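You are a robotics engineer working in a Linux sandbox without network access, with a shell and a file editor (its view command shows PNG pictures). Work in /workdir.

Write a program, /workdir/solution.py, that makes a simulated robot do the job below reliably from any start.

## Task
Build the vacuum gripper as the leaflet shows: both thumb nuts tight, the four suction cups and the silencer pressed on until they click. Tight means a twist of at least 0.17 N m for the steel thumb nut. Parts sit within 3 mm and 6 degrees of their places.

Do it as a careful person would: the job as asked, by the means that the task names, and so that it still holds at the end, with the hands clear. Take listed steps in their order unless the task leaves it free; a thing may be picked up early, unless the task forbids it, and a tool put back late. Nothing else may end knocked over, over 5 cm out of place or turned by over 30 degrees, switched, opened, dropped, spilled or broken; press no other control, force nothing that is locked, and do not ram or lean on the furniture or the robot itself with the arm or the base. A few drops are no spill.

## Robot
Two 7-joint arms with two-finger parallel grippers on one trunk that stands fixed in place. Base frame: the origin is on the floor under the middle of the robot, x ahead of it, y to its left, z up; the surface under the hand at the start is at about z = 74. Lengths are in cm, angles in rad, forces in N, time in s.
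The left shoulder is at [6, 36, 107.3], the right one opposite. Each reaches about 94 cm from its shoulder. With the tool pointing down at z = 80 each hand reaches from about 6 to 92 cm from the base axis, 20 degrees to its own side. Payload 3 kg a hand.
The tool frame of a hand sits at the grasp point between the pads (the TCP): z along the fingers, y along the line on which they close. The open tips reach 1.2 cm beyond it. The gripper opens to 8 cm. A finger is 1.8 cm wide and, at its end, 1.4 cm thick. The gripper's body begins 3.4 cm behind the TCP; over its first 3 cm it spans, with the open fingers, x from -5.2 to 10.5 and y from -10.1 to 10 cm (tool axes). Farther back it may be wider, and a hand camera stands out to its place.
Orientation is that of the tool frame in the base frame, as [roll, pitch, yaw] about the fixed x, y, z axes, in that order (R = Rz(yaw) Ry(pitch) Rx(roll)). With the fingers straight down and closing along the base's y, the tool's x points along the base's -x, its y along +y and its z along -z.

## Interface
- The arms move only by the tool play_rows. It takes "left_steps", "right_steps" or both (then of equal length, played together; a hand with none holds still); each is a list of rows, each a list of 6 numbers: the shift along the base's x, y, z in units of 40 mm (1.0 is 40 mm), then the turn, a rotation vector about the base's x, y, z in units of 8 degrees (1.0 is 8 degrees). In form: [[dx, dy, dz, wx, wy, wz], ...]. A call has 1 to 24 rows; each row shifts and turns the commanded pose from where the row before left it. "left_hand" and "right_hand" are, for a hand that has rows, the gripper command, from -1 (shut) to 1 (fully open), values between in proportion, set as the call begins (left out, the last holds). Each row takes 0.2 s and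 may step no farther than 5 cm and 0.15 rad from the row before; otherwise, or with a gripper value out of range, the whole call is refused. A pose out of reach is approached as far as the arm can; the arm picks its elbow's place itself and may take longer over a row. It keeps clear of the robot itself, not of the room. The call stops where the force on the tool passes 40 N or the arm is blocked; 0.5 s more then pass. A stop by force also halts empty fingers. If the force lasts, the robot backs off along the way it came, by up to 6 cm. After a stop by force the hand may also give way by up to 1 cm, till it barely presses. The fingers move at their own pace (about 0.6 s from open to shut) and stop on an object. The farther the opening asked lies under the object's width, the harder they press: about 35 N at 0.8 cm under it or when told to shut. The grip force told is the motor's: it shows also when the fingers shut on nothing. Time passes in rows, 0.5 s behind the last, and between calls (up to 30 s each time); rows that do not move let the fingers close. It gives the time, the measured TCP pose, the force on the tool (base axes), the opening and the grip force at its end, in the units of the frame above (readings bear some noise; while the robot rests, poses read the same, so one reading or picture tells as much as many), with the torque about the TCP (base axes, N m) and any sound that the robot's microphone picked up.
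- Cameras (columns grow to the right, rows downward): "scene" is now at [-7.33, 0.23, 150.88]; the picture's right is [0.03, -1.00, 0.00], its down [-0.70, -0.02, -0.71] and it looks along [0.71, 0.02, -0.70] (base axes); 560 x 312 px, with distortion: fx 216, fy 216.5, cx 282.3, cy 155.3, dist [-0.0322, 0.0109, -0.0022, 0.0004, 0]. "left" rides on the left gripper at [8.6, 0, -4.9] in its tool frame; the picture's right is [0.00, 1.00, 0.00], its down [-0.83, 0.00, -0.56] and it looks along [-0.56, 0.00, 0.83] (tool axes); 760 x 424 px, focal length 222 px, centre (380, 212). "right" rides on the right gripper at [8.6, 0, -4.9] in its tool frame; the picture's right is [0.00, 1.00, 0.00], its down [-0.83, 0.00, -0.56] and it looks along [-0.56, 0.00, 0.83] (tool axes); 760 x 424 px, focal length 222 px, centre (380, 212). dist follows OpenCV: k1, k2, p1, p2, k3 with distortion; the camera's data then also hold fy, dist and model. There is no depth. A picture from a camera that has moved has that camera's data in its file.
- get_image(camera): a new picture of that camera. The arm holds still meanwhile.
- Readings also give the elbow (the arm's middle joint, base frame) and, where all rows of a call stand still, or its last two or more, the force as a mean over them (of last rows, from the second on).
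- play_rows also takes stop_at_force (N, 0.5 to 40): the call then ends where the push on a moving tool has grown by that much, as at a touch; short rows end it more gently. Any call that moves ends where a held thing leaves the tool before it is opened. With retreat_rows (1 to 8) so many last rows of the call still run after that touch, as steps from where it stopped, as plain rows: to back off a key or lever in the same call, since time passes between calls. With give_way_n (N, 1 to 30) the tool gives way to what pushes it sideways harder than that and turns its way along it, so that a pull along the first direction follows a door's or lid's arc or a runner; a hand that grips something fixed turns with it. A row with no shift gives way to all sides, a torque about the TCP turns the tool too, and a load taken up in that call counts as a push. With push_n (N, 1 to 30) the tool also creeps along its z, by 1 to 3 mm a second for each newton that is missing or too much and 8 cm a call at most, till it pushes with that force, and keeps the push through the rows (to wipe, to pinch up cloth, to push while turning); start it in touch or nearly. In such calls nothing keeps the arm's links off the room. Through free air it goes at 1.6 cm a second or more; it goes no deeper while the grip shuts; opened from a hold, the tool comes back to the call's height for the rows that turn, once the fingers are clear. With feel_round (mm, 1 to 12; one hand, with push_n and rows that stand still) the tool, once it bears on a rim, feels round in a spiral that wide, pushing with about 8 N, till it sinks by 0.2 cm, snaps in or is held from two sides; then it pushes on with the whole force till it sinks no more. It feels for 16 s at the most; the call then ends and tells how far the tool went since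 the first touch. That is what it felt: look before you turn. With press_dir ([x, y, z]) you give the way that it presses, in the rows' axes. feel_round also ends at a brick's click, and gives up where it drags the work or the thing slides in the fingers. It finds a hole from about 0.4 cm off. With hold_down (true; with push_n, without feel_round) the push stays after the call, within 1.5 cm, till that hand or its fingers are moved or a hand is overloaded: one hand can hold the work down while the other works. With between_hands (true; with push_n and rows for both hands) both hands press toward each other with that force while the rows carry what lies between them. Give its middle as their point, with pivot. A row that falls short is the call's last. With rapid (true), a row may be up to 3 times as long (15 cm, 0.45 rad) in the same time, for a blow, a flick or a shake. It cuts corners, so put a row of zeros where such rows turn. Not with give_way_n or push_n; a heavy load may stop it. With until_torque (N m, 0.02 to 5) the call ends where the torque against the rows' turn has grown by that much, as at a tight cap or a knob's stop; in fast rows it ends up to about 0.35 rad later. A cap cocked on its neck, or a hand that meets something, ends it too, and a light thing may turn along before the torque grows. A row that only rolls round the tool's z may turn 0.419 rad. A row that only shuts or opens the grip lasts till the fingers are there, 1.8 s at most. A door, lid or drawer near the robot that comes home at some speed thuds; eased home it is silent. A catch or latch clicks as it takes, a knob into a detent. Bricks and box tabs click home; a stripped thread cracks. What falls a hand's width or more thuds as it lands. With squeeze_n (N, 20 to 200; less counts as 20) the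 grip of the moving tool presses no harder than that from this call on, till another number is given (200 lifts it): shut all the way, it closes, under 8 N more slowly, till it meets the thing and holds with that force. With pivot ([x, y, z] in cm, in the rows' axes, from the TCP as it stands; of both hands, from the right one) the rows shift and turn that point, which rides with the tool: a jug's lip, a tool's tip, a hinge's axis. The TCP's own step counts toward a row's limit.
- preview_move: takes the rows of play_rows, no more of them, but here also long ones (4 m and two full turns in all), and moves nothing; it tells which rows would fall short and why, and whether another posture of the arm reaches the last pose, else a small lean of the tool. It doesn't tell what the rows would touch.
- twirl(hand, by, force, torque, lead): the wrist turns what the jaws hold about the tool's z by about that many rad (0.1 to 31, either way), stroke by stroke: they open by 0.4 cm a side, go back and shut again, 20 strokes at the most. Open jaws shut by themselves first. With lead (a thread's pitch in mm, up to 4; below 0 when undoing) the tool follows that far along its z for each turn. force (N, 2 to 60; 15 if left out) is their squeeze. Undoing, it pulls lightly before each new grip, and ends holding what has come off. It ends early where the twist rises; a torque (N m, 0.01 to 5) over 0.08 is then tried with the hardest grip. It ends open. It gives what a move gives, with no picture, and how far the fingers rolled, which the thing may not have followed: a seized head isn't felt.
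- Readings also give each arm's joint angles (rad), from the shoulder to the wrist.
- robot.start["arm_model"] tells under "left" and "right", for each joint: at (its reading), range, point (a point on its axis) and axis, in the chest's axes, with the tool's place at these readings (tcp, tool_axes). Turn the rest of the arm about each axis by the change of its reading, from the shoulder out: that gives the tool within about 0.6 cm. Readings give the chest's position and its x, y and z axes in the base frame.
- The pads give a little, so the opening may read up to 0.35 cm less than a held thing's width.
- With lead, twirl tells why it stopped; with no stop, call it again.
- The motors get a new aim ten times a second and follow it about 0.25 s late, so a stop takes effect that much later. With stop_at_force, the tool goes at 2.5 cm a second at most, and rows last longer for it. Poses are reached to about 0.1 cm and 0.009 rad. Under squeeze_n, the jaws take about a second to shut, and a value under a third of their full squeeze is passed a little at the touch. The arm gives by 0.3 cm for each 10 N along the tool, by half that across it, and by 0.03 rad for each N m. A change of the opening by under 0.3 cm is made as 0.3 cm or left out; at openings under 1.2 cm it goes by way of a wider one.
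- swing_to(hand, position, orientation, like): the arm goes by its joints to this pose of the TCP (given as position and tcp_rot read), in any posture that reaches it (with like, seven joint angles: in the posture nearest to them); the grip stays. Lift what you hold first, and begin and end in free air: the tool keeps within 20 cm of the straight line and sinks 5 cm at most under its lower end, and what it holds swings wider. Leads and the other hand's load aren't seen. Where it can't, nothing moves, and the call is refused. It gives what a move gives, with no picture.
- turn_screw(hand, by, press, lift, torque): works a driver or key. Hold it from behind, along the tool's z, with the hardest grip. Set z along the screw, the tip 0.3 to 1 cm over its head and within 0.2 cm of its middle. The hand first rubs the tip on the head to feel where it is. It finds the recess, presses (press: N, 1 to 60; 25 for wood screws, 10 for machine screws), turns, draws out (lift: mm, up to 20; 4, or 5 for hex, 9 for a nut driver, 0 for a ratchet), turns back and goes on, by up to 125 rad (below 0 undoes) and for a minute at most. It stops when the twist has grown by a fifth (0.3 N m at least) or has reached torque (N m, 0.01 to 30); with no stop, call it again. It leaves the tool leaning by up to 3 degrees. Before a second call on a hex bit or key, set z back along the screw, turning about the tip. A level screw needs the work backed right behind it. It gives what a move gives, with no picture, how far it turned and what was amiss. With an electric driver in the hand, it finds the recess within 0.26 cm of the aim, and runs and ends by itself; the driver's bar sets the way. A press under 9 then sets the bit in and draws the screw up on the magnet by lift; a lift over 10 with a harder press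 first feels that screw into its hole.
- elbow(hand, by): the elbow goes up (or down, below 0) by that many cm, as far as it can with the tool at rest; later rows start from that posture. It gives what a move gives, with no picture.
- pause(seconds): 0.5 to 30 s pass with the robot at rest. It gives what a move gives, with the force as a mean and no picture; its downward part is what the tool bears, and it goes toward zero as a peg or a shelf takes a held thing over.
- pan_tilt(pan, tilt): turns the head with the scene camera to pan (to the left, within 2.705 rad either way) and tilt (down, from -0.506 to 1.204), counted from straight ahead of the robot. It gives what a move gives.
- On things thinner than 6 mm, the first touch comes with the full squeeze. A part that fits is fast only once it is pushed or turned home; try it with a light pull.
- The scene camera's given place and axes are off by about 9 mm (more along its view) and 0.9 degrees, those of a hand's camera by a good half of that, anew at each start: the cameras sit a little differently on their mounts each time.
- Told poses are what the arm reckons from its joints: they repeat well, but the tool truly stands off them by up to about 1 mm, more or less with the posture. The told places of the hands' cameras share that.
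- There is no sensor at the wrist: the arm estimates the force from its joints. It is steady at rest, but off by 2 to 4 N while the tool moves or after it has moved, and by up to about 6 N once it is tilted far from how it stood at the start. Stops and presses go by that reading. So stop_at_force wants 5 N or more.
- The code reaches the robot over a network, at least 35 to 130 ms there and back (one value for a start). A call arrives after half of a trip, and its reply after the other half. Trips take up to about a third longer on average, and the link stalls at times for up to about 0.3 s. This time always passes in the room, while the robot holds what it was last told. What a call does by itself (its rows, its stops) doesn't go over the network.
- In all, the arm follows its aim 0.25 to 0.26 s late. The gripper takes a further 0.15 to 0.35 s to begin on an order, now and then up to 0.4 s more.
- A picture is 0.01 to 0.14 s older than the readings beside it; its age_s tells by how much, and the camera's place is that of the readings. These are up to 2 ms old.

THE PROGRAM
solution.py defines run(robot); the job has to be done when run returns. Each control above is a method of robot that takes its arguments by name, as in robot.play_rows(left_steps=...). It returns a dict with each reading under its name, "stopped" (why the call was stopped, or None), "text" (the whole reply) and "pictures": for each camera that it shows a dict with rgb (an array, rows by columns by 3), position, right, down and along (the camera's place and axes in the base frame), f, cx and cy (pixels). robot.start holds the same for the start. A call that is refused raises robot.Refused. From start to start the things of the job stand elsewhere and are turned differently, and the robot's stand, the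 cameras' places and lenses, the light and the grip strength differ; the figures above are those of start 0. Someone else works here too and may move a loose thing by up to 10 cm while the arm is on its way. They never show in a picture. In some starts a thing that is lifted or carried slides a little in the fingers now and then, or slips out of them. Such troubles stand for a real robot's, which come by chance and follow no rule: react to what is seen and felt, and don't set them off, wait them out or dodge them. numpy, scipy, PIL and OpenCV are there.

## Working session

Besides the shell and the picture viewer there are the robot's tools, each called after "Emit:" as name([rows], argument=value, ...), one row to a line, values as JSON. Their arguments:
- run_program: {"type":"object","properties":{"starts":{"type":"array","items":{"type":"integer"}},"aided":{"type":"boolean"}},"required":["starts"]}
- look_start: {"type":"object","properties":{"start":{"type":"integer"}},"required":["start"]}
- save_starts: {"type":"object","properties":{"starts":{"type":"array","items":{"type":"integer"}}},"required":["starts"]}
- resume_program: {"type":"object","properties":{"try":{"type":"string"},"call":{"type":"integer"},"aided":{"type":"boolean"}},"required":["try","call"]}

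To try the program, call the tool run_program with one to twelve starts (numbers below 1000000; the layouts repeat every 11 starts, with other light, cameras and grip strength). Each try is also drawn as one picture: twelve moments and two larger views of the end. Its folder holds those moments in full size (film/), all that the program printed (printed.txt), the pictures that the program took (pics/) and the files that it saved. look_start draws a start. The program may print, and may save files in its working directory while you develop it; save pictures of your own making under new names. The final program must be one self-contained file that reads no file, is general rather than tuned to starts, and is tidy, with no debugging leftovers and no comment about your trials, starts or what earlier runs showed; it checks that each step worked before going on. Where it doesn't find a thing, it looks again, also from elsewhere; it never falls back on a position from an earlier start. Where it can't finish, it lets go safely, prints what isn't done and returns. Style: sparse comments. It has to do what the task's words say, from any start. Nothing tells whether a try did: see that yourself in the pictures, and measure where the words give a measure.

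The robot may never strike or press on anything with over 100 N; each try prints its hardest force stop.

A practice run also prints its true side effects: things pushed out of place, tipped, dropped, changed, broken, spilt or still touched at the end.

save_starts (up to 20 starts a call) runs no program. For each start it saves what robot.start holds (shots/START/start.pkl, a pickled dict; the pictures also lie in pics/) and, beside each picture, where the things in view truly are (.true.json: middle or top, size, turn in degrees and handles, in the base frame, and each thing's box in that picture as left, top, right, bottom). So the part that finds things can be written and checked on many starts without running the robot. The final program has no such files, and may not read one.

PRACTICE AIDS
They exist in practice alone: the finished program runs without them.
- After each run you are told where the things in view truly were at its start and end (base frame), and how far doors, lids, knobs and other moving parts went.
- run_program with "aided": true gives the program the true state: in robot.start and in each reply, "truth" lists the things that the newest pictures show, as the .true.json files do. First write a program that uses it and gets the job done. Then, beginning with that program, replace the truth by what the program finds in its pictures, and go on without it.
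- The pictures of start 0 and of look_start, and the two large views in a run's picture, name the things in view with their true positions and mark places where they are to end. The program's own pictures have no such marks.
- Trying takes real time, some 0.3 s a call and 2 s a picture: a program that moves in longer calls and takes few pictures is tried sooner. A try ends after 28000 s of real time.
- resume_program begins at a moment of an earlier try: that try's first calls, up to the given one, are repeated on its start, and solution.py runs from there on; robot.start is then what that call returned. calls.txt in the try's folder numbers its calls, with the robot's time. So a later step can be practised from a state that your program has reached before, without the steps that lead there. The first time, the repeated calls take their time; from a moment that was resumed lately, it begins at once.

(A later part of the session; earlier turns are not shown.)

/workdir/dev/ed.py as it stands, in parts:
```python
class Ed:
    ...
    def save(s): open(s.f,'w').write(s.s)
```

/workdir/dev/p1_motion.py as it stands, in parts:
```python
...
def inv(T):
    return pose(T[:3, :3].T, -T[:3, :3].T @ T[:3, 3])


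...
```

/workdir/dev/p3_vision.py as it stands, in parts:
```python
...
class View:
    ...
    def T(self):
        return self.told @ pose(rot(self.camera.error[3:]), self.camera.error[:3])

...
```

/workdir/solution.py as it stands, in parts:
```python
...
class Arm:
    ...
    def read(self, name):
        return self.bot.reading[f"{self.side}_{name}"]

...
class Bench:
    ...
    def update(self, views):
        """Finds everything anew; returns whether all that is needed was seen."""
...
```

```bash
cd /workdir/dev; cat > x_tight.py <<'E'
import numpy as np

def run(robot):
    S = "left"
    log = open("nut.txt", "a")
    last = {}
    def play(rows, hand=None, **o):
        rows = [[0, 0, dz / 4, 0, 0, np.degrees(a) / 8] for dz, a in rows]
        k = {S + "_steps": rows}
        if hand is not None: k[S + "_hand"] = hand
        r = robot.play_rows(**k, **o); last.update(r)
        if r["stopped"]: print("STOP", r["stopped"], file=log)
        if "heard" in r["text"]: print([l for l in r["text"].split("\n") if "heard" in l], file=log)
        return r
    def truth(tag):
        r = robot.get_image(camera=S)
        p = np.array(last[S + "_position"])
        nuts = [t for t in r["truth"] if "nut" in t["name"]]
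        man = [t for t in r["truth"] if "manifold" in t["name"]]
        nut = min(nuts, key=lambda t: np.linalg.norm(np.array(t["centre"]) - p))
        print(tag, "hand %.1f" % np.degrees(last[S + "_tcp_rot"][2]), "nut", nut["yaw"], "man", man and man[0]["yaw"], "rel", man and nut["yaw"] - man[0]["yaw"],
              "Tz", last[S + "_ft_torque"][2], "F", last[S + "_ft_force"], "o", last[S + "_opening"], "g", last[S + "_grip_force"], "z %.2f" % p[2], file=log, flush=True)
    OPEN = 3.4 / 4 - 1
    def turn(a, step=0.4):
        n = int(np.ceil(abs(a) / step)); return [(0, a / n)] * n
    def pull(a, push, step, tag):
        play([(0, 0)] * 4 + [(-push, 0)] + turn(-a, step) + [(0, 0)] * 2, -1)
        truth(tag + " held")
        play([(push, 0)]); play([(0, 0)], OPEN)
        truth(tag + " open")
        play(turn(a) + [(0, 0)] * 2)
    play([(-0.08, 0)] + turn(1.4) + [(0, 0)] * 2); truth("start")
    for k in range(2): pull(0.45, 0.3, 0.1, "same")
    for k in range(2): pull(1.4, 0.3, 0.1, "long.3")
    for k in range(2): pull(1.4, 0.1, 0.1, "long.1")
    for k in range(2): pull(1.4, 0.2, 0.4, "fast.2")
    for kw in (dict(torque=0.17), dict(torque=0.25, force=60), dict(torque=0.5, force=60)):
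        r = robot.twirl(hand=S, by=1.0, lead=1.0, **kw); last.update(r)
        print("twirl", kw, r["text"].split("clock")[0], file=log)
        play([(0, 0)] * 2, OPEN); truth("twirled")
    for rep in range(4):
        play([(0, 0)] * 4 + [(-0.2, 0)] + turn(0.6, 0.1) + [(0, 0)] * 2, -1); truth("undone")
        for k in range(18):
            play([(0, -0.045), (0, 0), (0, 0)]); truth(f"cal{rep}")
        play([(0.2, 0)]); play([(0, 0)], OPEN); truth("open")
        play(turn(0.21) + [(0, 0)] * 2); truth("back")
E
cp x_tight.py ../solution.py
```

```text
(no output)
```

Emit:
resume_program(try="026_start32", call=176, aided=true)

```text
start 32: the program ran to its end; ended at 558 s after 231 calls; force stops 0; side effects: none; picture: runs/029_start32/film.png
truly, at the start (base frame, cm): gripper manifold middle [78.8, 13.5, 76.2], turned -110.0 degrees; brass cup stem middle [68.9, 32.7, 76.1], turned -18.0 degrees; brass cup stem middle [58.0, 30.3, 76.1], turned 46.0 degrees; brass cup stem middle [67.7, 21.3, 76.1], turned -172.0 degrees; brass cup stem middle [64.0, 4.2, 76.1], turned -160.0 degrees; clamp bar middle [73.1, 38.6, 74.5], turned -6.0 degrees; clamp bar middle [61.4, 21.0, 74.5], turned -107.0 degrees; suction cup middle [85.2, 0.4, 75.1], turned 168.0 degrees; suction cup middle [63.5, -20.1, 75.1], turned 172.0 degrees; suction cup middle [80.9, -20.4, 75.1], turned 132.0 degrees; suction cup middle [75.5, 1.2, 75.1], turned 31.0 degrees; steel thumb nut middle [89.3, 10.3, 74.7], turned 111.0 degrees; steel thumb nut middle [63.8, -10.9, 74.7], turned 148.0 degrees; silencer cartridge middle [63.0, 12.4, 74.7], turned -80.0 degrees; silencer block middle [67.0, -2.0, 74.9], turned -90.0 degrees; cup board middle [80.5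, -9.0, 74.7], turned -90.0 degrees
truly, at the end (base frame, cm): gripper manifold middle [76.6, 14.7, 76.2], turned -129.0 degrees; brass cup stem middle [77.1, 10.8, 77.1], turned -51.0 degrees; brass cup stem middle [78.4, 21.5, 77.1], turned 19.0 degrees; brass cup stem middle [72.6, 14.4, 77.1], turned 161.0 degrees; brass cup stem middle [82.9, 17.9, 77.1], turned -168.0 degrees; clamp bar middle [75.4, 17.9, 76.3], turned -130.0 degrees; clamp bar middle [80.0, 14.4, 76.3], turned -129.0 degrees; suction cup middle [85.2, 0.4, 75.1], turned 168.0 degrees; suction cup middle [63.5, -20.1, 75.1], turned 172.0 degrees; suction cup middle [80.9, -20.4, 75.1], turned 132.0 degrees; suction cup middle [75.5, 1.2, 75.1], turned 31.0 degrees; steel thumb nut middle [89.3, 10.3, 74.7], turned 111.0 degrees; steel thumb nut middle [80.0, 14.3, 77.5], turned 51.0 degrees; silencer cartridge middle [63.0, 12.4, 74.7], turned -80.0 degrees; stem block middle [82.0, 31.0, 74.7], turned -90.0 degrees; silencer block middle [67.0, -2.0, 74.9], turned -90.0 degrees
```

```bash
cd /workdir; cp solution_final_027.py solution.py; cut -c1-260 runs/029_start32/nut.txt
```

```text
start hand 109.4 nut 74.0 man -108.0 rel 182.0 Tz -0.08 F [0.1, 0.5, 1.4] o 3.36 g 0.1 z 78.40
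same held hand 84.2 nut 73.0 man -108.0 rel 181.0 Tz 0.27 F [-1.8, -0.2, 6.1] o 2.36 g 31.1 z 78.25
same open hand 83.5 nut 73.0 man -108.0 rel 181.0 Tz -0.02 F [-0.6, 0.2, 0.5] o 3.36 g 0.0 z 78.37
same held hand 84.2 nut 72.0 man -108.0 rel 180.0 Tz 0.29 F [-0.8, 1.8, 3.8] o 2.36 g 30.9 z 78.25
same open hand 83.4 nut 72.0 man -109.0 rel 181.0 Tz -0.06 F [0.4, 2.6, 0.9] o 3.36 g 0.0 z 78.34
long.3 held hand 29.1 nut 71.0 man -109.0 rel 180.0 Tz -0.04 F [-2.3, 2.2, 4.5] o 2.36 g 30.9 z 78.20
long.3 open hand 29.1 nut 71.0 man -109.0 rel 180.0 Tz -0.06 F [-0.3, 0.7, 2.0] o 3.36 g 0.1 z 78.32
long.3 held hand 29.4 nut 71.0 man -109.0 rel 180.0 Tz -0.05 F [-1.8, 0.3, 3.9] o 2.36 g 31.1 z 78.19
long.3 open hand 29.0 nut 71.0 man -109.0 rel 180.0 Tz -0.09 F [-0.5, 1.5, -0.5] o 3.36 g 0.1 z 78.33
long.1 held hand 29.0 nut 71.0 man -109.0 rel 180.0 Tz -0.1 F [-3.6, 2.6, 0.7] o 2.36 g 31.1 z 78.25
long.1 open hand 29.1 nut 71.0 man -109.0 rel 180.0 Tz -0.03 F [-0.5, 1.5, 0.2] o 3.36 g 0.1 z 78.39
long.1 held hand 29.1 nut 70.0 man -109.0 rel 179.0 Tz 0.07 F [-3.9, 3.0, 0.8] o 2.36 g 30.9 z 78.25
long.1 open hand 29.1 nut 70.0 man -109.0 rel 179.0 Tz 0.1 F [-0.7, 0.0, -1.2] o 3.36 g 0.1 z 78.37
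fast.2 held hand 29.4 nut 55.0 man -124.0 rel 179.0 Tz 0.25 F [0.1, 1.8, 2.9] o 2.4 g 31.3 z 78.22
fast.2 open hand 29.2 nut 54.0 man -124.0 rel 178.0 Tz 0.1 F [-0.4, 0.3, -0.4] o 3.4 g 0.1 z 78.32
fast.2 held hand 29.2 nut 51.0 man -127.0 rel 178.0 Tz 0.16 F [3.2, -1.4, 0.6] o 2.38 g 31.3 z 78.22
fast.2 open hand 29.1 nut 51.0 man -127.0 rel 178.0 Tz -0.01 F [-0.5, 0.5, 0.3] o 3.38 g 0.0 z 78.10
twirl {'torque': 0.17} 
twirled hand 88.7 nut 52.0 man -127.0 rel 179.0 Tz 0.07 F [-0.3, 0.0, -0.6] o 3.42 g 0.0 z 78.30
twirl {'torque': 0.25, 'force': 60} 
twirled hand 88.2 nut 51.0 man -127.0 rel 178.0 Tz -0.06 F [0.6, 1.1, -0.2] o 3.4 g 0.1 z 78.28
twirl {'torque': 0.5, 'force': 60} 
twirled hand 30.9 nut 50.0 man -127.0 rel 177.0 Tz 0.07 F [-1.1, -0.1, -0.1] o 3.38 g 0.0 z 78.29
undone hand 64.8 nut 77.0 man -127.0 rel 204.0 Tz -0.04 F [-3.2, 1.4, 3.2] o 2.36 g 30.6 z 78.25
cal0 hand 62.6 nut 75.0 man -127.0 rel 202.0 Tz -0.04 F [-4.2, 2.8, 4.1] o 2.36 g 30.7 z 78.25
cal0 hand 60.3 nut 73.0 man -127.0 rel 200.0 Tz 0.12 F [-1.5, 0.6, 2.8] o 2.36 g 31.1 z 78.25
cal0 hand 57.4 nut 71.0 man -127.0 rel 198.0 Tz 0.11 F [-1.9, -0.7, 3.0] o 2.36 g 31.0 z 78.25
cal0 hand 55.0 nut 69.0 man -127.0 rel 196.0 Tz 0.09 F [-3.2, 1.0, 3.0] o 2.36 g 31.1 z 78.25
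cal0 hand 52.6 nut 67.0 man -127.0 rel 194.0 Tz 0.16 F [-1.6, -0.2, 3.5] o 2.36 g 30.8 z 78.24
cal0 hand 50.1 nut 65.0 man -127.0 rel 192.0 Tz 0.15 F [-2.3, -0.6, 4.2] o 2.36 g 30.8 z 78.24
cal0 hand 47.5 nut 63.0 man -127.0 rel 190.0 Tz 0.22 F [0.9, 1.1, 4.3] o 2.36 g 31.4 z 78.23
cal0 hand 44.7 nut 61.0 man -127.0 rel 188.0 Tz 0.22 F [1.8, -1.5, 1.6] o 2.36 g 31.0 z 78.23
cal0 hand 42.4 nut 59.0 man -127.0 rel 186.0 Tz 0.28 F [-2.5, 1.0, 5.4] o 2.36 g 30.5 z 78.22
cal0 hand 39.6 nut 57.0 man -127.0 rel 184.0 Tz 0.17 F [1.8, 0.1, 3.8] o 2.36 g 30.1 z 78.22
cal0 hand 37.4 nut 55.0 man -127.0 rel 182.0 Tz 0.19 F [-1.5, 1.8, 5.2] o 2.36 g 31.2 z 78.22
cal0 hand 34.9 nut 54.0 man -128.0 rel 182.0 Tz 0.37 F [-1.7, 0.7, 4.1] o 2.36 g 31.0 z 78.21
cal0 hand 32.1 nut 54.0 man -128.0 rel 182.0 Tz 0.27 F [-1.0, -0.7, 2.8] o 2.38 g 30.6 z 78.21
cal0 hand 29.4 nut 53.0 man -128.0 rel 181.0 Tz 0.31 F [-0.4, 0.3, 2.8] o 2.4 g 31.1 z 78.20
cal0 hand 27.0 nut 53.0 man -128.0 rel 181.0 Tz 0.27 F [-0.1, -0.2, 1.6] o 2.4 g 31.2 z 78.20
cal0 hand 24.3 nut 53.0 man -128.0 rel 181.0 Tz 0.25 F [-0.5, -1.0, 3.2] o 2.42 g 30.9 z 78.20
cal0 hand 21.3 nut 53.0 man -128.0 rel 181.0 Tz 0.24 F [-1.1, -0.1, 2.5] o 2.42 g 30.9 z 78.19
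cal0 hand 18.8 nut 53.0 man -128.0 rel 181.0 Tz 0.32 F [1.2, -1.2, 1.8] o 2.4 g 30.9 z 78.19
open hand 18.7 nut 53.0 man -128.0 rel 181.0 Tz 0.1 F [-1.7, -1.7, -2.0] o 3.4 g 0.1 z 78.34
back hand 30.5 nut 53.0 man -128.0 rel 181.0 Tz -0.03 F [-0.9, -0.7, 1.6] o 3.4 g 0.0 z 78.31
undone hand 64.8 nut 78.0 man -128.0 rel 206.0 Tz 0.07 F [-1.3, 1.2, 2.7] o 2.36 g 30.5 z 78.29
cal1 hand 62.7 nut 76.0 man -128.0 rel 204.0 Tz 0.15 F [-1.4, 1.3, 2.4] o 2.36 g 31.5 z 78.29
cal1 hand 60.2 nut 73.0 man -128.0 rel 201.0 Tz 0.05 F [-2.6, 1.2, 3.1] o 2.36 g 30.7 z 78.25
cal1 hand 57.5 nut 71.0 man -128.0 rel 199.0 Tz 0.09 F [-1.4, 0.0, 1.5] o 2.36 g 31.2 z 78.25
cal1 hand 55.2 nut 69.0 man -128.0 rel 197.0 Tz 0.11 F [-1.1, 0.8, 3.3] o 2.36 g 30.9 z 78.25
cal1 hand 52.6 nut 67.0 man -128.0 rel 195.0 Tz 0.11 F [2.3, 0.1, 2.0] o 2.36 g 30.8 z 78.25
cal1 hand 50.1 nut 65.0 man -128.0 rel 193.0 Tz 0.17 F [-1.5, 1.5, 4.0] o 2.36 g 30.9 z 78.24
cal1 hand 47.2 nut 63.0 man -128.0 rel 191.0 Tz 0.19 F [1.3, -0.7, 3.5] o 2.36 g 30.9 z 78.24
cal1 hand 45.1 nut 61.0 man -128.0 rel 189.0 Tz 0.17 F [1.2, -0.5, 2.2] o 2.36 g 31.0 z 78.24
cal1 hand 42.3 nut 59.0 man -128.0 rel 187.0 Tz 0.21 F [-0.1, -0.4, 4.0] o 2.36 g 31.0 z 78.23
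cal1 hand 39.5 nut 57.0 man -128.0 rel 185.0 Tz 0.26 F [3.6, 0.5, 0.7] o 2.36 g 30.9 z 78.23
cal1 hand 37.2 nut 55.0 man -128.0 rel 183.0 Tz 0.16 F [2.2, 1.7, 2.6] o 2.36 g 31.0 z 78.23
cal1 hand 34.5 nut 53.0 man -128.0 rel 181.0 Tz 0.25 F [-1.4, 1.8, 4.8] o 2.36 g 30.1 z 78.23
cal1 hand 32.2 nut 53.0 man -128.0 rel 181.0 Tz 0.18 F [0.7, 0.9, 3.3] o 2.38 g 31.1 z 78.22
cal1 hand 29.4 nut 53.0 man -128.0 rel 181.0 Tz 0.16 F [1.3, 0.0, 0.7] o 2.4 g 30.8 z 78.21
cal1 hand 26.6 nut 53.0 man -128.0 rel 181.0 Tz 0.18 F [1.0, 0.5, 0.3] o 2.4 g 31.0 z 78.21
cal1 hand 24.0 nut 52.0 man -128.0 rel 180.0 Tz 0.06 F [-2.5, 1.1, 3.8] o 2.42 g 31.0 z 78.20
cal1 hand 21.4 nut 52.0 man -128.0 rel 180.0 Tz 0.02 F [-1.6, 0.4, 2.8] o 2.4 g 31.1 z 78.20
cal1 hand 18.7 nut 52.0 man -128.0 rel 180.0 Tz 0.03 F [2.5, 0.0, 0.4] o 2.4 g 30.8 z 78.20
open hand 18.5 nut 52.0 man -128.0 rel 180.0 Tz -0.06 F [1.4, 0.4, -1.3] o 3.4 g 0.2 z 78.20
back hand 30.8 nut 52.0 man -128.0 rel 180.0 Tz -0.08 F [-1.1, 0.6, -1.2] o 3.4 g 0.0 z 78.25
undone hand 64.9 nut 78.0 man -128.0 rel 206.0 Tz -0.01 F [-3.4, 2.8, 4.1] o 2.36 g 30.7 z 78.24
cal2 hand 62.6 nut 76.0 man -128.0 rel 204.0 Tz -0.04 F [-4.7, 3.5, 3.7] o 2.36 g 31.7 z 78.24
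cal2 hand 60.2 nut 73.0 man -128.0 rel 201.0 Tz 0.05 F [-3.6, 3.7, 3.8] o 2.36 g 31.1 z 78.24
cal2 hand 57.8 nut 71.0 man -128.0 rel 199.0 Tz 0.03 F [-3.3, 3.0, 3.2] o 2.36 g 31.1 z 78.24
cal2 hand 55.1 nut 69.0 man -128.0 rel 197.0 Tz 0.09 F [-2.8, 3.9, 3.3] o 2.36 g 30.8 z 78.24
cal2 hand 52.7 nut 67.0 man -128.0 rel 195.0 Tz 0.04 F [-3.7, 2.9, 4.4] o 2.36 g 31.1 z 78.23
cal2 hand 49.9 nut 65.0 man -128.0 rel 193.0 Tz 0.12 F [-0.9, 1.8, 1.8] o 2.36 g 30.9 z 78.23
cal2 hand 47.6 nut 63.0 man -128.0 rel 191.0 Tz 0.18 F [-1.6, 2.6, 1.9] o 2.36 g 30.5 z 78.20
cal2 hand 44.6 nut 60.0 man -128.0 rel 188.0 Tz 0.2 F [-0.2, -0.2, 4.1] o 2.36 g 31.2 z 78.20
cal2 hand 42.4 nut 59.0 man -128.0 rel 187.0 Tz 0.06 F [0.1, -0.5, 2.3] o 2.36 g 31.2 z 78.20
cal2 hand 39.6 nut 57.0 man -128.0 rel 185.0 Tz 0.35 F [-0.9, 0.3, 3.6] o 2.36 g 30.6 z 78.20
cal2 hand 37.1 nut 55.0 man -128.0 rel 183.0 Tz 0.23 F [3.6, -0.6, -0.1] o 2.36 g 30.6 z 78.20
cal2 hand 34.3 nut 53.0 man -128.0 rel 181.0 Tz 0.36 F [0.4, 1.2, 3.2] o 2.36 g 31.0 z 78.19
cal2 hand 32.1 nut 53.0 man -128.0 rel 181.0 Tz 0.23 F [-0.6, 1.0, 1.2] o 2.38 g 30.7 z 78.18
cal2 hand 29.3 nut 53.0 man -128.0 rel 181.0 Tz 0.2 F [-0.6, 0.5, 3.1] o 2.4 g 30.9 z 78.18
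cal2 hand 26.9 nut 53.0 man -128.0 rel 181.0 Tz 0.19 F [-1.8, 1.5, 3.3] o 2.4 g 31.2 z 78.17
cal2 hand 24.3 nut 52.0 man -129.0 rel 181.0 Tz 0.13 F [2.2, -0.4, 2.5] o 2.42 g 31.3 z 78.17
cal2 hand 21.2 nut 52.0 man -129.0 rel 181.0 Tz 0.15 F [1.3, 0.3, 2.1] o 2.42 g 31.4 z 78.17
cal2 hand 18.9 nut 52.0 man -129.0 rel 181.0 Tz 0.12 F [0.3, 0.9, 4.3] o 2.4 g 31.1 z 78.17
open hand 18.8 nut 52.0 man -129.0 rel 181.0 Tz -0.08 F [1.5, -0.1, 0.9] o 3.4 g 0.0 z 78.30
back hand 30.6 nut 52.0 man -129.0 rel 181.0 Tz -0.01 F [-0.1, 1.0, -0.2] o 3.4 g 0.1 z 78.27
undone hand 65.0 nut 78.0 man -129.0 rel 207.0 Tz -0.08 F [-3.5, 3.8, 5.5] o 2.36 g 31.0 z 78.27
cal3 hand 62.6 nut 75.0 man -129.0 rel 204.0 Tz 0.01 F [-1.1, 2.9, 3.8] o 2.36 g 31.1 z 78.27
cal3 hand 60.3 nut 73.0 man -129.0 rel 202.0 Tz 0.04 F [-1.5, 3.2, 3.8] o 2.36 g 31.4 z 78.27
cal3 hand 57.6 nut 71.0 man -129.0 rel 200.0 Tz 0.18 F [-0.9, 1.8, 4.1] o 2.36 g 31.0 z 78.27
cal3 hand 55.0 nut 69.0 man -129.0 rel 198.0 Tz 0.21 F [-0.7, 0.9, 3.4] o 2.36 g 30.8 z 78.27
cal3 hand 52.6 nut 67.0 man -129.0 rel 196.0 Tz 0.2 F [-1.5, 1.9, 5.2] o 2.36 g 30.8 z 78.27
cal3 hand 50.1 nut 65.0 man -129.0 rel 194.0 Tz 0.24 F [-1.3, 1.1, 5.2] o 2.36 g 31.0 z 78.27
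cal3 hand 47.3 nut 63.0 man -129.0 rel 192.0 Tz 0.2 F [-2.9, 1.0, 5.2] o 2.36 g 31.6 z 78.24
cal3 hand 44.7 nut 60.0 man -129.0 rel 189.0 Tz 0.19 F [-3.0, 0.8, 4.0] o 2.36 g 31.3 z 78.24
cal3 hand 42.3 nut 59.0 man -129.0 rel 188.0 Tz 0.2 F [1.3, 1.1, 3.9] o 2.36 g 30.9 z 78.24
cal3 hand 39.7 nut 57.0 man -129.0 rel 186.0 Tz 0.09 F [-1.3, 1.4, 5.7] o 2.36 g 30.8 z 78.23
cal3 hand 37.2 nut 55.0 man -129.0 rel 184.0 Tz 0.11 F [0.6, -1.0, 2.2] o 2.36 g 30.8 z 78.23
cal3 hand 34.5 nut 53.0 man -129.0 rel 182.0 Tz 0.2 F [0.9, 0.7, 1.9] o 2.36 g 30.6 z 78.23
cal3 hand 32.0 nut 52.0 man -129.0 rel 181.0 Tz 0.22 F [-1.1, 1.2, 5.1] o 2.36 g 30.6 z 78.23
cal3 hand 29.2 nut 52.0 man -129.0 rel 181.0 Tz 0.24 F [-1.0, 1.6, 3.8] o 2.38 g 30.8 z 78.22
cal3 hand 26.7 nut 52.0 man -129.0 rel 181.0 Tz 0.12 F [-1.3, 1.3, 1.0] o 2.4 g 31.2 z 78.22
cal3 hand 24.1 nut 52.0 man -129.0 rel 181.0 Tz 0.15 F [0.7, -1.2, 3.5] o 2.4 g 31.1 z 78.21
cal3 hand 21.3 nut 51.0 man -129.0 rel 180.0 Tz 0.15 F [0.9, -1.9, 2.7] o 2.42 g 31.2 z 78.21
cal3 hand 18.8 nut 51.0 man -129.0 rel 180.0 Tz 0.19 F [-0.9, -1.5, 2.9] o 2.4 g 30.8 z 78.21
open hand 18.7 nut 51.0 man -129.0 rel 180.0 Tz -0.05 F [0.0, 0.3, -1.1] o 3.4 g 0.1 z 78.27
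back hand 30.5 nut 51.0 man -129.0 rel 180.0 Tz -0.01 F [-0.9, 1.5, 0.6] o 3.4 g 0.1 z 78.27
```

```bash
cd /workdir; python - <<'E'
import re,numpy as np
R=[];idle=[]
for l in open('runs/029_start32/nut.txt'):
    m=re.search(r'rel ([\d.]+) Tz ([-\d.]+).* o ([\d.]+)',l)
    if not m: continue
    rel,tz,o=map(float,m.groups())
    if o>3: idle.append(tz)
    elif l.startswith('cal') and o<2.37: R.append((rel,tz))
R=np.array(R); A=np.c_[182-R[:,0],np.ones(len(R))]
c,res,*_=np.linalg.lstsq(A,R[:,1],rcond=None); s=np.sqrt(res[0]/(len(R)-2)); cov=s*s*np.linalg.inv(A.T@A)
print('n',len(R),'slope',c[0],'Tz at rel 182',c[1],'+-',np.sqrt(cov[1,1]),'idle',np.mean(idle),'+-',np.std(idle)/len(idle)**.5,'sigma',s)
E
python - <<'E'
from PIL import Image
fs=['028_start1004/pics/217_right','028_start1004/pics/217_left','028_start1005/pics/035_right','028_start1005/pics/035_left']
import glob
for r,ks in (('1004',(217,224,242)),('1005',(35,42,57,60,99,106,124)),('1018',(357,364,382))):
    for k in ks: print(glob.glob(f'/workdir/runs/028_start{r}/pics/{k:03d}_*.png'))
E
ls runs/028_start1005/pics | grep png | tr '\n' ' ' | cut -c1-1500
```

```text
n 49 slope 0.009026138772512564 Tz at rel 182 0.24615454590976615 +- 0.016249517427568673 idle -0.014499999999999999 +- 0.014343552558553962 sigma 0.06644159474053131
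[]
[]
[]
[]
[]
['/workdir/runs/028_start1005/pics/057_right.png']
['/workdir/runs/028_start1005/pics/060_right.png']
[]
[]
[]
['/workdir/runs/028_start1018/pics/357_left.png']
[]
['/workdir/runs/028_start1018/pics/382_left.png']
000_left.png 000_right.png 000_scene.png 002_left.png 003_right.png 005_left.png 006_right.png 009_left.png 010_right.png 012_left.png 013_right.png 015_left.png 016_right.png 019_left.png 020_right.png 024_right.png 029_right.png 032_right.png 039_right.png 041_right.png 049_left.png 050_right.png 053_left.png 054_right.png 056_left.png 057_right.png 059_left.png 060_right.png 063_left.png 064_right.png 066_left.png 067_right.png 071_right.png 076_right.png 078_right.png 085_right.png 089_left.png 094_left.png 096_left.png 103_left.png 107_right.png 118_right.png 125_left.png 126_right.png 128_left.png 129_right.png 131_left.png 132_right.png 134_left.png 135_right.png 137_left.png 138_right.png 141_left.png 142_right.png 146_right.png 150_right.png 153_right.png 159_right.png 161_right.png 166_right.png 168_right.png 179_right.png 182_left.png 187_left.png 189_left.png 196_left.png 199_right.png 204_right.png 206_right.png 254_right.png 256_right.png 261_right.png 263_right.png 313_right.png 315_right.png 320_right.png 322_right.png 331_right.png 333_right.png 338_right.png 340_right.png 350_right.png 352_right.png 357_right.png 359_right.png 368_right.png 370_right.png 374_right.png 376_right.png 385_right.png 387_right.png 396_right.png 411_left.png 413_left.png 429_left.png 432_left.png 433_right.png 435_left.png 436_right.png 438_left.png 439_right.png 441_left.png 442_right.png 444_left.png 445_right.png 447_left.png 448_right.png 
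```

```bash
cd /workdir
cat > dev/pic.py <<'E'
import glob,sys
from PIL import Image, ImageDraw
def pic(run,call):
    g=[int(l.split()[0]) for l in open(f'/workdir/runs/{run}/calls.txt') if 'get_image' in l]
    fs=[f for f in sorted(glob.glob(f'/workdir/runs/{run}/pics/*.png')) if '/000_' not in f]
    return fs[g.index(call)]
items=[a.split(':') for a in sys.argv[1:]]
W=Image.new('RGB',(1520,424*((len(items)+1)//2)))
for i,(r,k) in enumerate(items):
    f=pic(r,int(k)); im=Image.open(f).convert('RGB'); ImageDraw.Draw(im).text((5,5),f'{r} call {k} {f[-13:]}',fill='yellow'); W.paste(im,((i%2)*760,(i//2)*424))
W.save('/tmp/a.png')
E
python dev/pic.py 028_start1004:217 028_start1004:242 028_start1018:357 028_start1018:382; cp /tmp/a.png /tmp/b.png; python dev/pic.py 028_start1005:35 028_start1005:60 028_start1005:99 028_start1005:124
```

```text
(no output)
```

View /tmp/b.png

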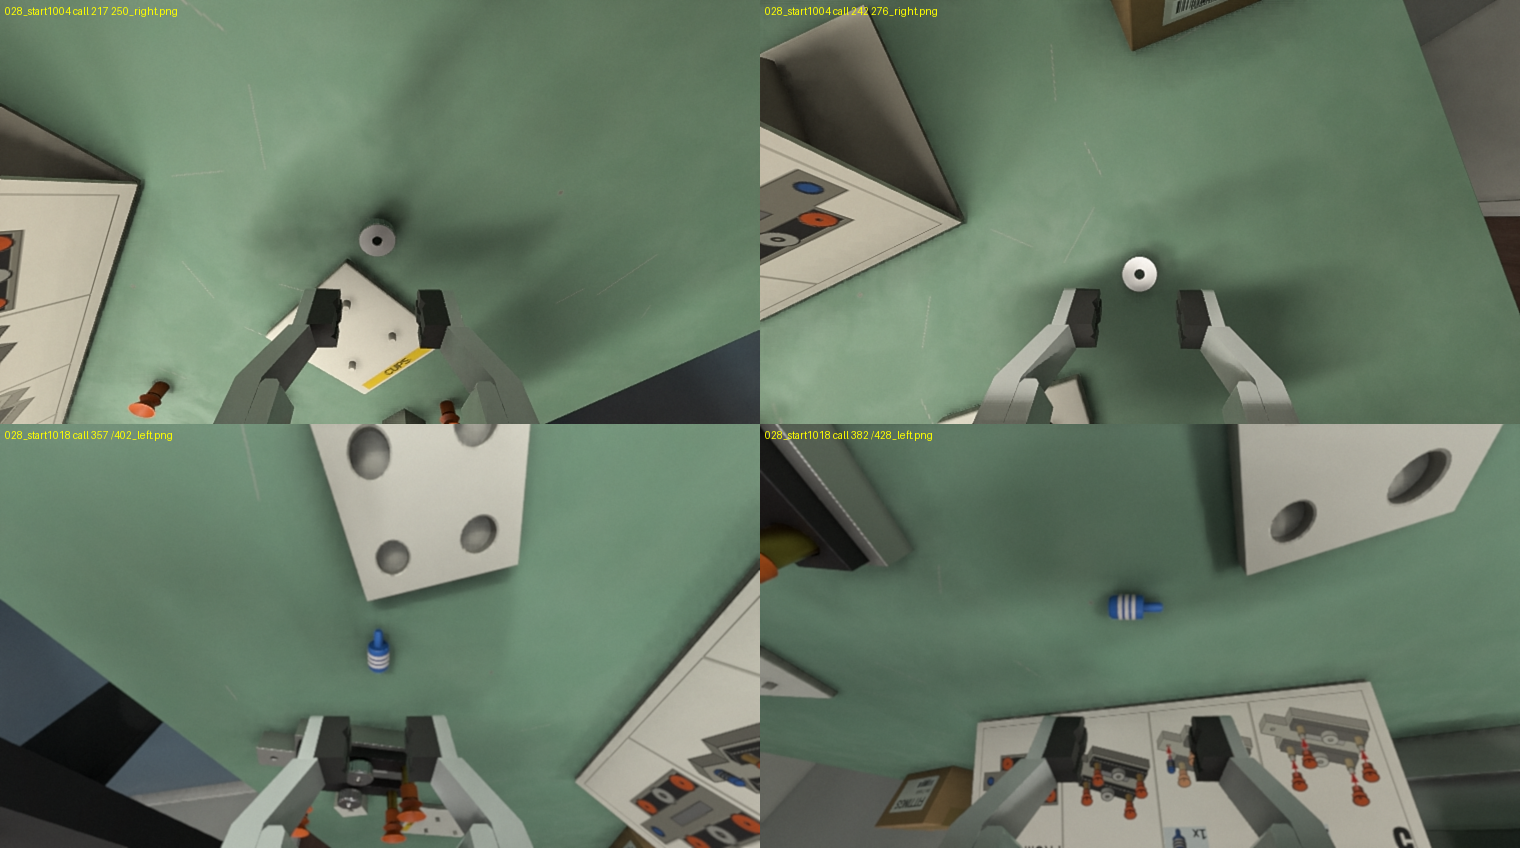

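View /tmp/a.png

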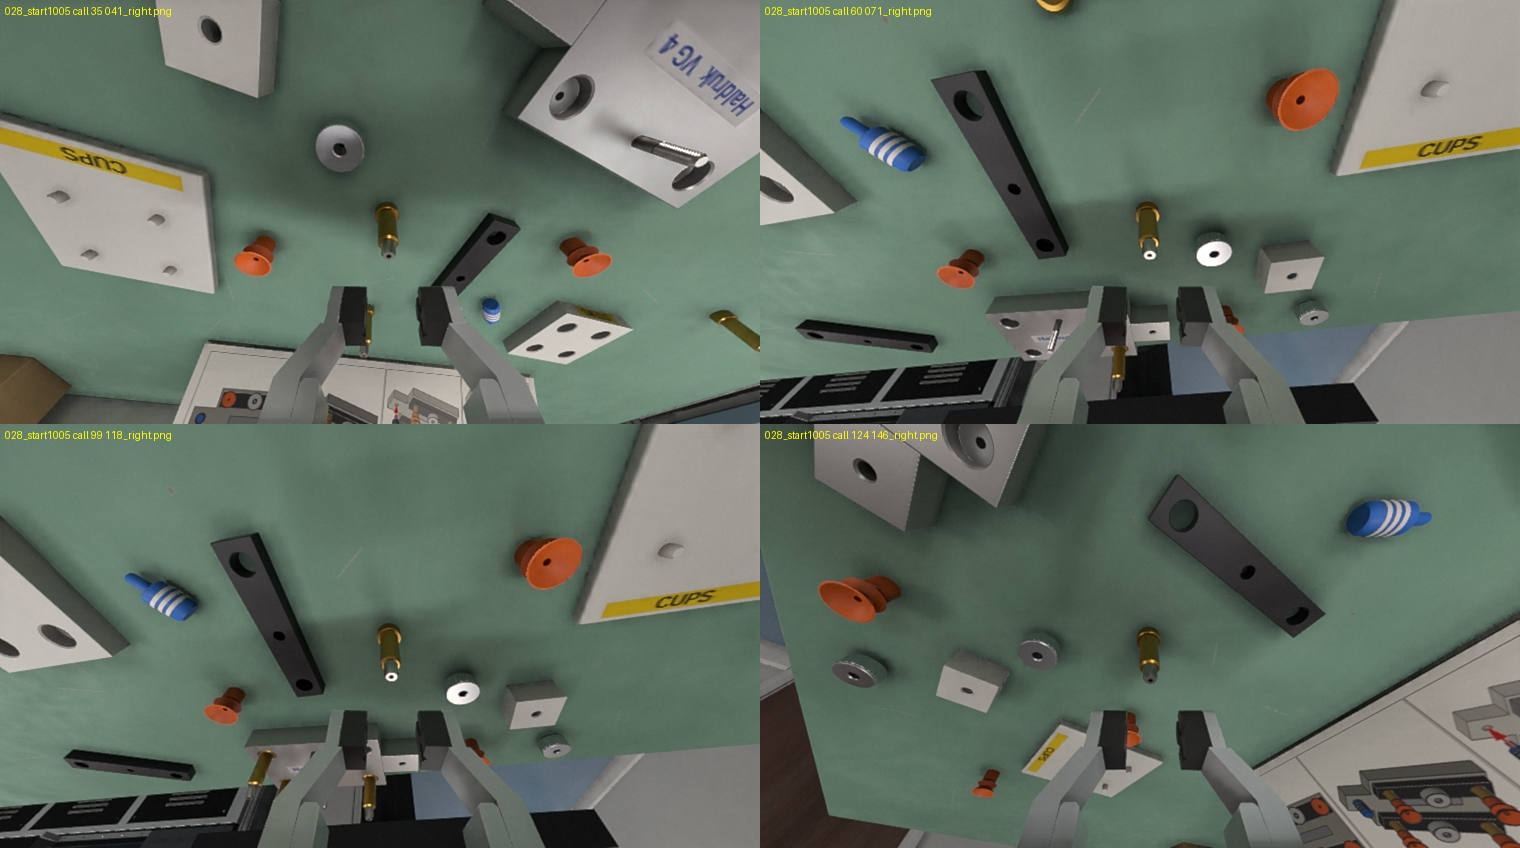

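```bash
cd /workdir; python - <<'E'
import sys; sys.argv=['x']
exec(open('dev/pic.py').read().split('items=')[0])
f=pic('028_start1004',313); print(f)
side='left' if 'left' in f else 'right'
s=open('dev/x_tight.py').read().replace('S = "left"',f'S = "{side}"')
s=s[:s.index('    play([(-0.08, 0)] + turn(1.4)')]+'''    play([(-0.08, 0)] + turn(1.0) + [(0, 0)] * 2); truth("start")
    for k in range(2): pull(0.9, 0.3, 0.1, "again")
    for rep in range(2):
        play([(0, 0)] * 4 + [(-0.2, 0)] + turn(0.6, 0.1) + [(0, 0)] * 2, -1); truth("undone")
        for k in range(18):
            play([(0, -0.045), (0, 0), (0, 0)]); truth(f"cal{rep}")
        play([(0.2, 0)]); play([(0, 0)], OPEN); truth("open")
        play(turn(0.21) + [(0, 0)] * 2); truth("back")
'''
open('solution.py','w').write(s)
E
```

```text
/workdir/runs/028_start1004/pics/352_right.png
```

Emit:
resume_program(try="028_start1004", call=311, aided=true)

```text
start 1004: the program ran to its end; ended at 682 s after 100 calls; force stops 0; side effects: none; picture: runs/030_start1004/film.png
truly, at the start (base frame, cm): gripper manifold middle [73.0, 0.2, 76.2], turned -4.0 degrees; brass cup stem middle [68.8, -13.9, 76.1], turned 17.0 degrees; brass cup stem middle [74.4, 17.3, 76.1], turned 9.0 degrees; brass cup stem middle [85.1, -9.9, 76.1], turned -63.0 degrees; clamp bar middle [61.8, 15.3, 74.5], turned -49.0 degrees; clamp bar middle [59.2, 0.9, 74.5], turned 83.0 degrees; suction cup middle [64.7, -9.9, 75.1], turned -159.0 degrees; suction cup middle [66.0, -27.6, 75.1], turned -160.0 degrees; suction cup middle [80.2, -10.2, 75.1], turned -174.0 degrees; suction cup middle [89.9, -8.7, 75.1], turned 54.0 degrees; steel thumb nut middle [86.3, -37.7, 74.7], turned 17.0 degrees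; steel thumb nut middle [74.1, -15.5, 74.7], turned 176.0 degrees; silencer cartridge middle [79.4, -14.8, 74.7], turned 12.0 degrees; stem block middle [82.0, 11.0, 74.7], turned -90.0 degrees; silencer block middle [67.0, -22.0, 74.9], turned -90.0 degrees
truly, at the end (base frame, cm): gripper manifold middle [65.8, -0.5, 76.2], turned -17.0 degrees; brass cup stem middle [58.8, -1.4, 77.1], turned 39.0 degrees; brass cup stem middle [67.6, -4.1, 77.1], turned 27.0 degrees; brass cup stem middle [69.3, 1.5, 77.1], turned -8.0 degrees; brass cup stem middle [60.5, 4.2, 77.1], turned -73.0 degrees; clamp bar middle [64.9, 2.8, 76.3], turned -17.0 degrees; clamp bar middle [63.3, -2.7, 76.3], turned 162.0 degrees; suction cup middle [64.7, -9.9, 75.1], turned -159.0 degrees; suction cup middle [66.0, -27.6, 75.1], turned -160.0 degrees; suction cup middle [80.2, -10.2, 75.1], turned -174.0 degrees; suction cup middle [89.9, -8.7, 75.1], turned 54.0 degrees; steel thumb nut middle [64.9, 2.8, 77.5], turned -53.0 degrees; steel thumb nut middle [63.2, -2.7, 77.5], turned 123.0 degrees; silencer cartridge middle [79.4, -14.8, 74.7], turned 12.0 degrees; stem block middle [82.0, 11.0, 74.7], turned -90.0 degrees; silencer block middle [67.0, -22.0, 74.9], turned -90.0 degrees
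```

```bash
cd /workdir; cp solution_final_027.py solution.py; cut -c1-110 runs/030_start1004/nut.txt; cmp solution.py runs/028_start1004/solution.py && cmp solution.py runs/027_start1003/solution.py && echo "identical to the tried program"
```

```text
start hand -134.3 nut -53.0 man -17.0 rel -36.0 Tz -0.04 F [-1.0, 0.2, 1.3] o 3.37 g 0.1 z 78.33
again held hand 174.4 nut -54.0 man -17.0 rel -37.0 Tz -0.16 F [2.1, 1.2, 4.4] o 2.35 g 41.5 z 78.20
again open hand 174.1 nut -54.0 man -17.0 rel -37.0 Tz -0.24 F [0.6, -0.6, 0.1] o 3.37 g 0.0 z 78.30
again held hand 174.2 nut -54.0 man -17.0 rel -37.0 Tz -0.13 F [1.2, 1.2, 4.5] o 2.35 g 41.3 z 78.24
again open hand 174.1 nut -54.0 man -17.0 rel -37.0 Tz -0.18 F [0.4, -1.1, 1.0] o 3.37 g 0.0 z 78.24
undone hand -100.0 nut -28.0 man -17.0 rel -11.0 Tz -0.23 F [-3.7, 0.6, 4.2] o 2.35 g 40.7 z 78.30
cal0 hand -102.3 nut -29.0 man -17.0 rel -12.0 Tz -0.04 F [-2.9, 1.2, 4.5] o 2.35 g 40.9 z 78.30
cal0 hand -104.8 nut -31.0 man -17.0 rel -14.0 Tz -0.05 F [-2.1, 0.2, 5.2] o 2.35 g 40.8 z 78.30
cal0 hand -107.5 nut -33.0 man -17.0 rel -16.0 Tz -0.07 F [-2.1, 1.2, 4.1] o 2.35 g 40.6 z 78.29
cal0 hand -109.8 nut -36.0 man -17.0 rel -19.0 Tz 0.1 F [-2.0, 1.4, 4.3] o 2.35 g 40.5 z 78.29
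cal0 hand -112.3 nut -38.0 man -17.0 rel -21.0 Tz -0.07 F [-1.9, -0.2, 4.9] o 2.35 g 41.1 z 78.29
cal0 hand -115.0 nut -40.0 man -17.0 rel -23.0 Tz -0.08 F [-1.1, 1.0, 4.3] o 2.35 g 41.0 z 78.29
cal0 hand -117.4 nut -41.0 man -17.0 rel -24.0 Tz 0.1 F [2.7, 2.6, 3.4] o 2.35 g 41.0 z 78.28
cal0 hand -120.2 nut -43.0 man -17.0 rel -26.0 Tz 0.16 F [-3.9, -0.4, 6.4] o 2.35 g 40.8 z 78.27
cal0 hand -122.5 nut -45.0 man -17.0 rel -28.0 Tz 0.09 F [-2.5, 1.1, 5.7] o 2.35 g 41.1 z 78.27
cal0 hand -125.2 nut -47.0 man -17.0 rel -30.0 Tz 0.27 F [1.2, 0.0, 4.1] o 2.35 g 41.2 z 78.27
cal0 hand -127.8 nut -50.0 man -17.0 rel -33.0 Tz 0.23 F [-1.0, -1.3, 4.0] o 2.35 g 41.2 z 78.26
cal0 hand -130.1 nut -51.0 man -17.0 rel -34.0 Tz 0.31 F [1.1, -1.2, 3.8] o 2.35 g 41.3 z 78.26
cal0 hand -132.9 nut -51.0 man -17.0 rel -34.0 Tz 0.26 F [-0.3, -0.4, 3.1] o 2.38 g 41.4 z 78.24
cal0 hand -135.7 nut -52.0 man -17.0 rel -35.0 Tz 0.11 F [0.0, 0.2, 3.0] o 2.38 g 41.0 z 78.24
cal0 hand -138.1 nut -52.0 man -17.0 rel -35.0 Tz -0.03 F [0.0, 0.3, 4.2] o 2.41 g 41.0 z 78.23
cal0 hand -140.8 nut -52.0 man -17.0 rel -35.0 Tz 0.0 F [0.2, 0.0, 4.4] o 2.41 g 41.7 z 78.22
cal0 hand -143.4 nut -52.0 man -17.0 rel -35.0 Tz -0.11 F [-0.1, 1.0, 4.2] o 2.41 g 40.8 z 78.21
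cal0 hand -146.1 nut -52.0 man -17.0 rel -35.0 Tz -0.13 F [-0.8, 0.0, 4.4] o 2.41 g 41.2 z 78.21
open hand -146.2 nut -52.0 man -17.0 rel -35.0 Tz -0.32 F [-0.1, 0.9, 1.1] o 3.4 g 0.2 z 78.33
back hand -134.2 nut -52.0 man -17.0 rel -35.0 Tz 0.0 F [1.1, 0.1, 0.2] o 3.4 g 0.1 z 78.32
undone hand -100.2 nut -28.0 man -17.0 rel -11.0 Tz -0.17 F [-2.9, 1.4, 3.5] o 2.35 g 40.5 z 78.30
cal1 hand -102.2 nut -29.0 man -17.0 rel -12.0 Tz -0.13 F [-1.7, 1.7, 3.1] o 2.35 g 41.2 z 78.29
cal1 hand -104.9 nut -32.0 man -17.0 rel -15.0 Tz 0.03 F [-1.3, 1.9, 3.9] o 2.35 g 41.0 z 78.29
cal1 hand -107.4 nut -33.0 man -17.0 rel -16.0 Tz 0.0 F [-1.7, 1.2, 3.1] o 2.35 g 40.7 z 78.29
cal1 hand -109.8 nut -36.0 man -17.0 rel -19.0 Tz 0.07 F [-1.2, 0.7, 4.7] o 2.35 g 41.1 z 78.29
cal1 hand -112.6 nut -38.0 man -17.0 rel -21.0 Tz -0.17 F [-0.7, -0.4, 5.0] o 2.35 g 40.9 z 78.28
cal1 hand -114.8 nut -40.0 man -17.0 rel -23.0 Tz 0.15 F [-1.6, -0.9, 5.5] o 2.35 g 41.0 z 78.28
cal1 hand -117.6 nut -42.0 man -17.0 rel -25.0 Tz -0.03 F [-2.2, 0.0, 6.4] o 2.35 g 41.0 z 78.28
cal1 hand -120.0 nut -43.0 man -17.0 rel -26.0 Tz -0.13 F [-2.8, 1.3, 4.6] o 2.35 g 40.6 z 78.27
cal1 hand -122.5 nut -45.0 man -17.0 rel -28.0 Tz -0.11 F [-2.6, 0.4, 5.2] o 2.35 g 40.6 z 78.26
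cal1 hand -125.3 nut -47.0 man -17.0 rel -30.0 Tz 0.1 F [2.3, 1.9, 5.1] o 2.35 g 40.5 z 78.26
cal1 hand -127.8 nut -50.0 man -17.0 rel -33.0 Tz 0.44 F [0.3, 0.1, 5.6] o 2.35 g 41.1 z 78.26
cal1 hand -130.1 nut -51.0 man -17.0 rel -34.0 Tz 0.25 F [-0.4, 1.1, 4.4] o 2.35 g 40.7 z 78.26
cal1 hand -132.9 nut -52.0 man -17.0 rel -35.0 Tz 0.19 F [1.9, 0.3, 3.0] o 2.38 g 41.0 z 78.24
cal1 hand -135.6 nut -52.0 man -17.0 rel -35.0 Tz 0.15 F [0.4, 1.0, 3.9] o 2.38 g 40.5 z 78.24
cal1 hand -138.3 nut -53.0 man -17.0 rel -36.0 Tz -0.06 F [0.8, -0.3, 3.5] o 2.41 g 40.8 z 78.23
cal1 hand -140.7 nut -53.0 man -17.0 rel -36.0 Tz 0.0 F [0.5, -0.8, 4.3] o 2.41 g 41.1 z 78.22
cal1 hand -143.4 nut -53.0 man -17.0 rel -36.0 Tz 0.08 F [-0.5, -0.6, 6.5] o 2.41 g 41.2 z 78.22
cal1 hand -146.3 nut -53.0 man -17.0 rel -36.0 Tz -0.17 F [-1.4, -0.7, 5.5] o 2.41 g 41.0 z 78.21
open hand -146.5 nut -53.0 man -17.0 rel -36.0 Tz -0.22 F [1.3, -1.0, 2.9] o 3.4 g 0.0 z 78.29
back hand -134.4 nut -53.0 man -17.0 rel -36.0 Tz -0.04 F [-0.5, 0.6, 1.5] o 3.4 g 0.0 z 78.31
identical to the tried program
```

```bash
cd /workdir; cmp solution.py runs/028_start1018/solution.py && echo identical; grep -n -i '"""' solution.py | grep -i "trial\|earlier\|run [0-9]\|start [0-9]\|debug\|aided" ; grep -c "" solution.py; grep -n "^import\|^from\|print(" solution.py; rm -rf __pycache__
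```

```text
identical
1804
2:import contextlib
3:import copy
4:import heapq
5:import itertools
7:import cv2
8:import numpy as np
9:from scipy import ndimage
10:from scipy.optimize import least_squares
11:from scipy.spatial.transform import Rotation
1695:        print(f"Thumb nut: {'tight' if felt > TIGHT else 'not tight'}, it held a twist of {felt:.2f} N m")
1789:                print(f"The {arm.side} hand could not be taken clear:", trouble)
1799:            print("Looking again:", trouble)
1804:            print(f"Not done: a {slot.kind} is not {'fast' if slot.filled else 'mounted'}")
```

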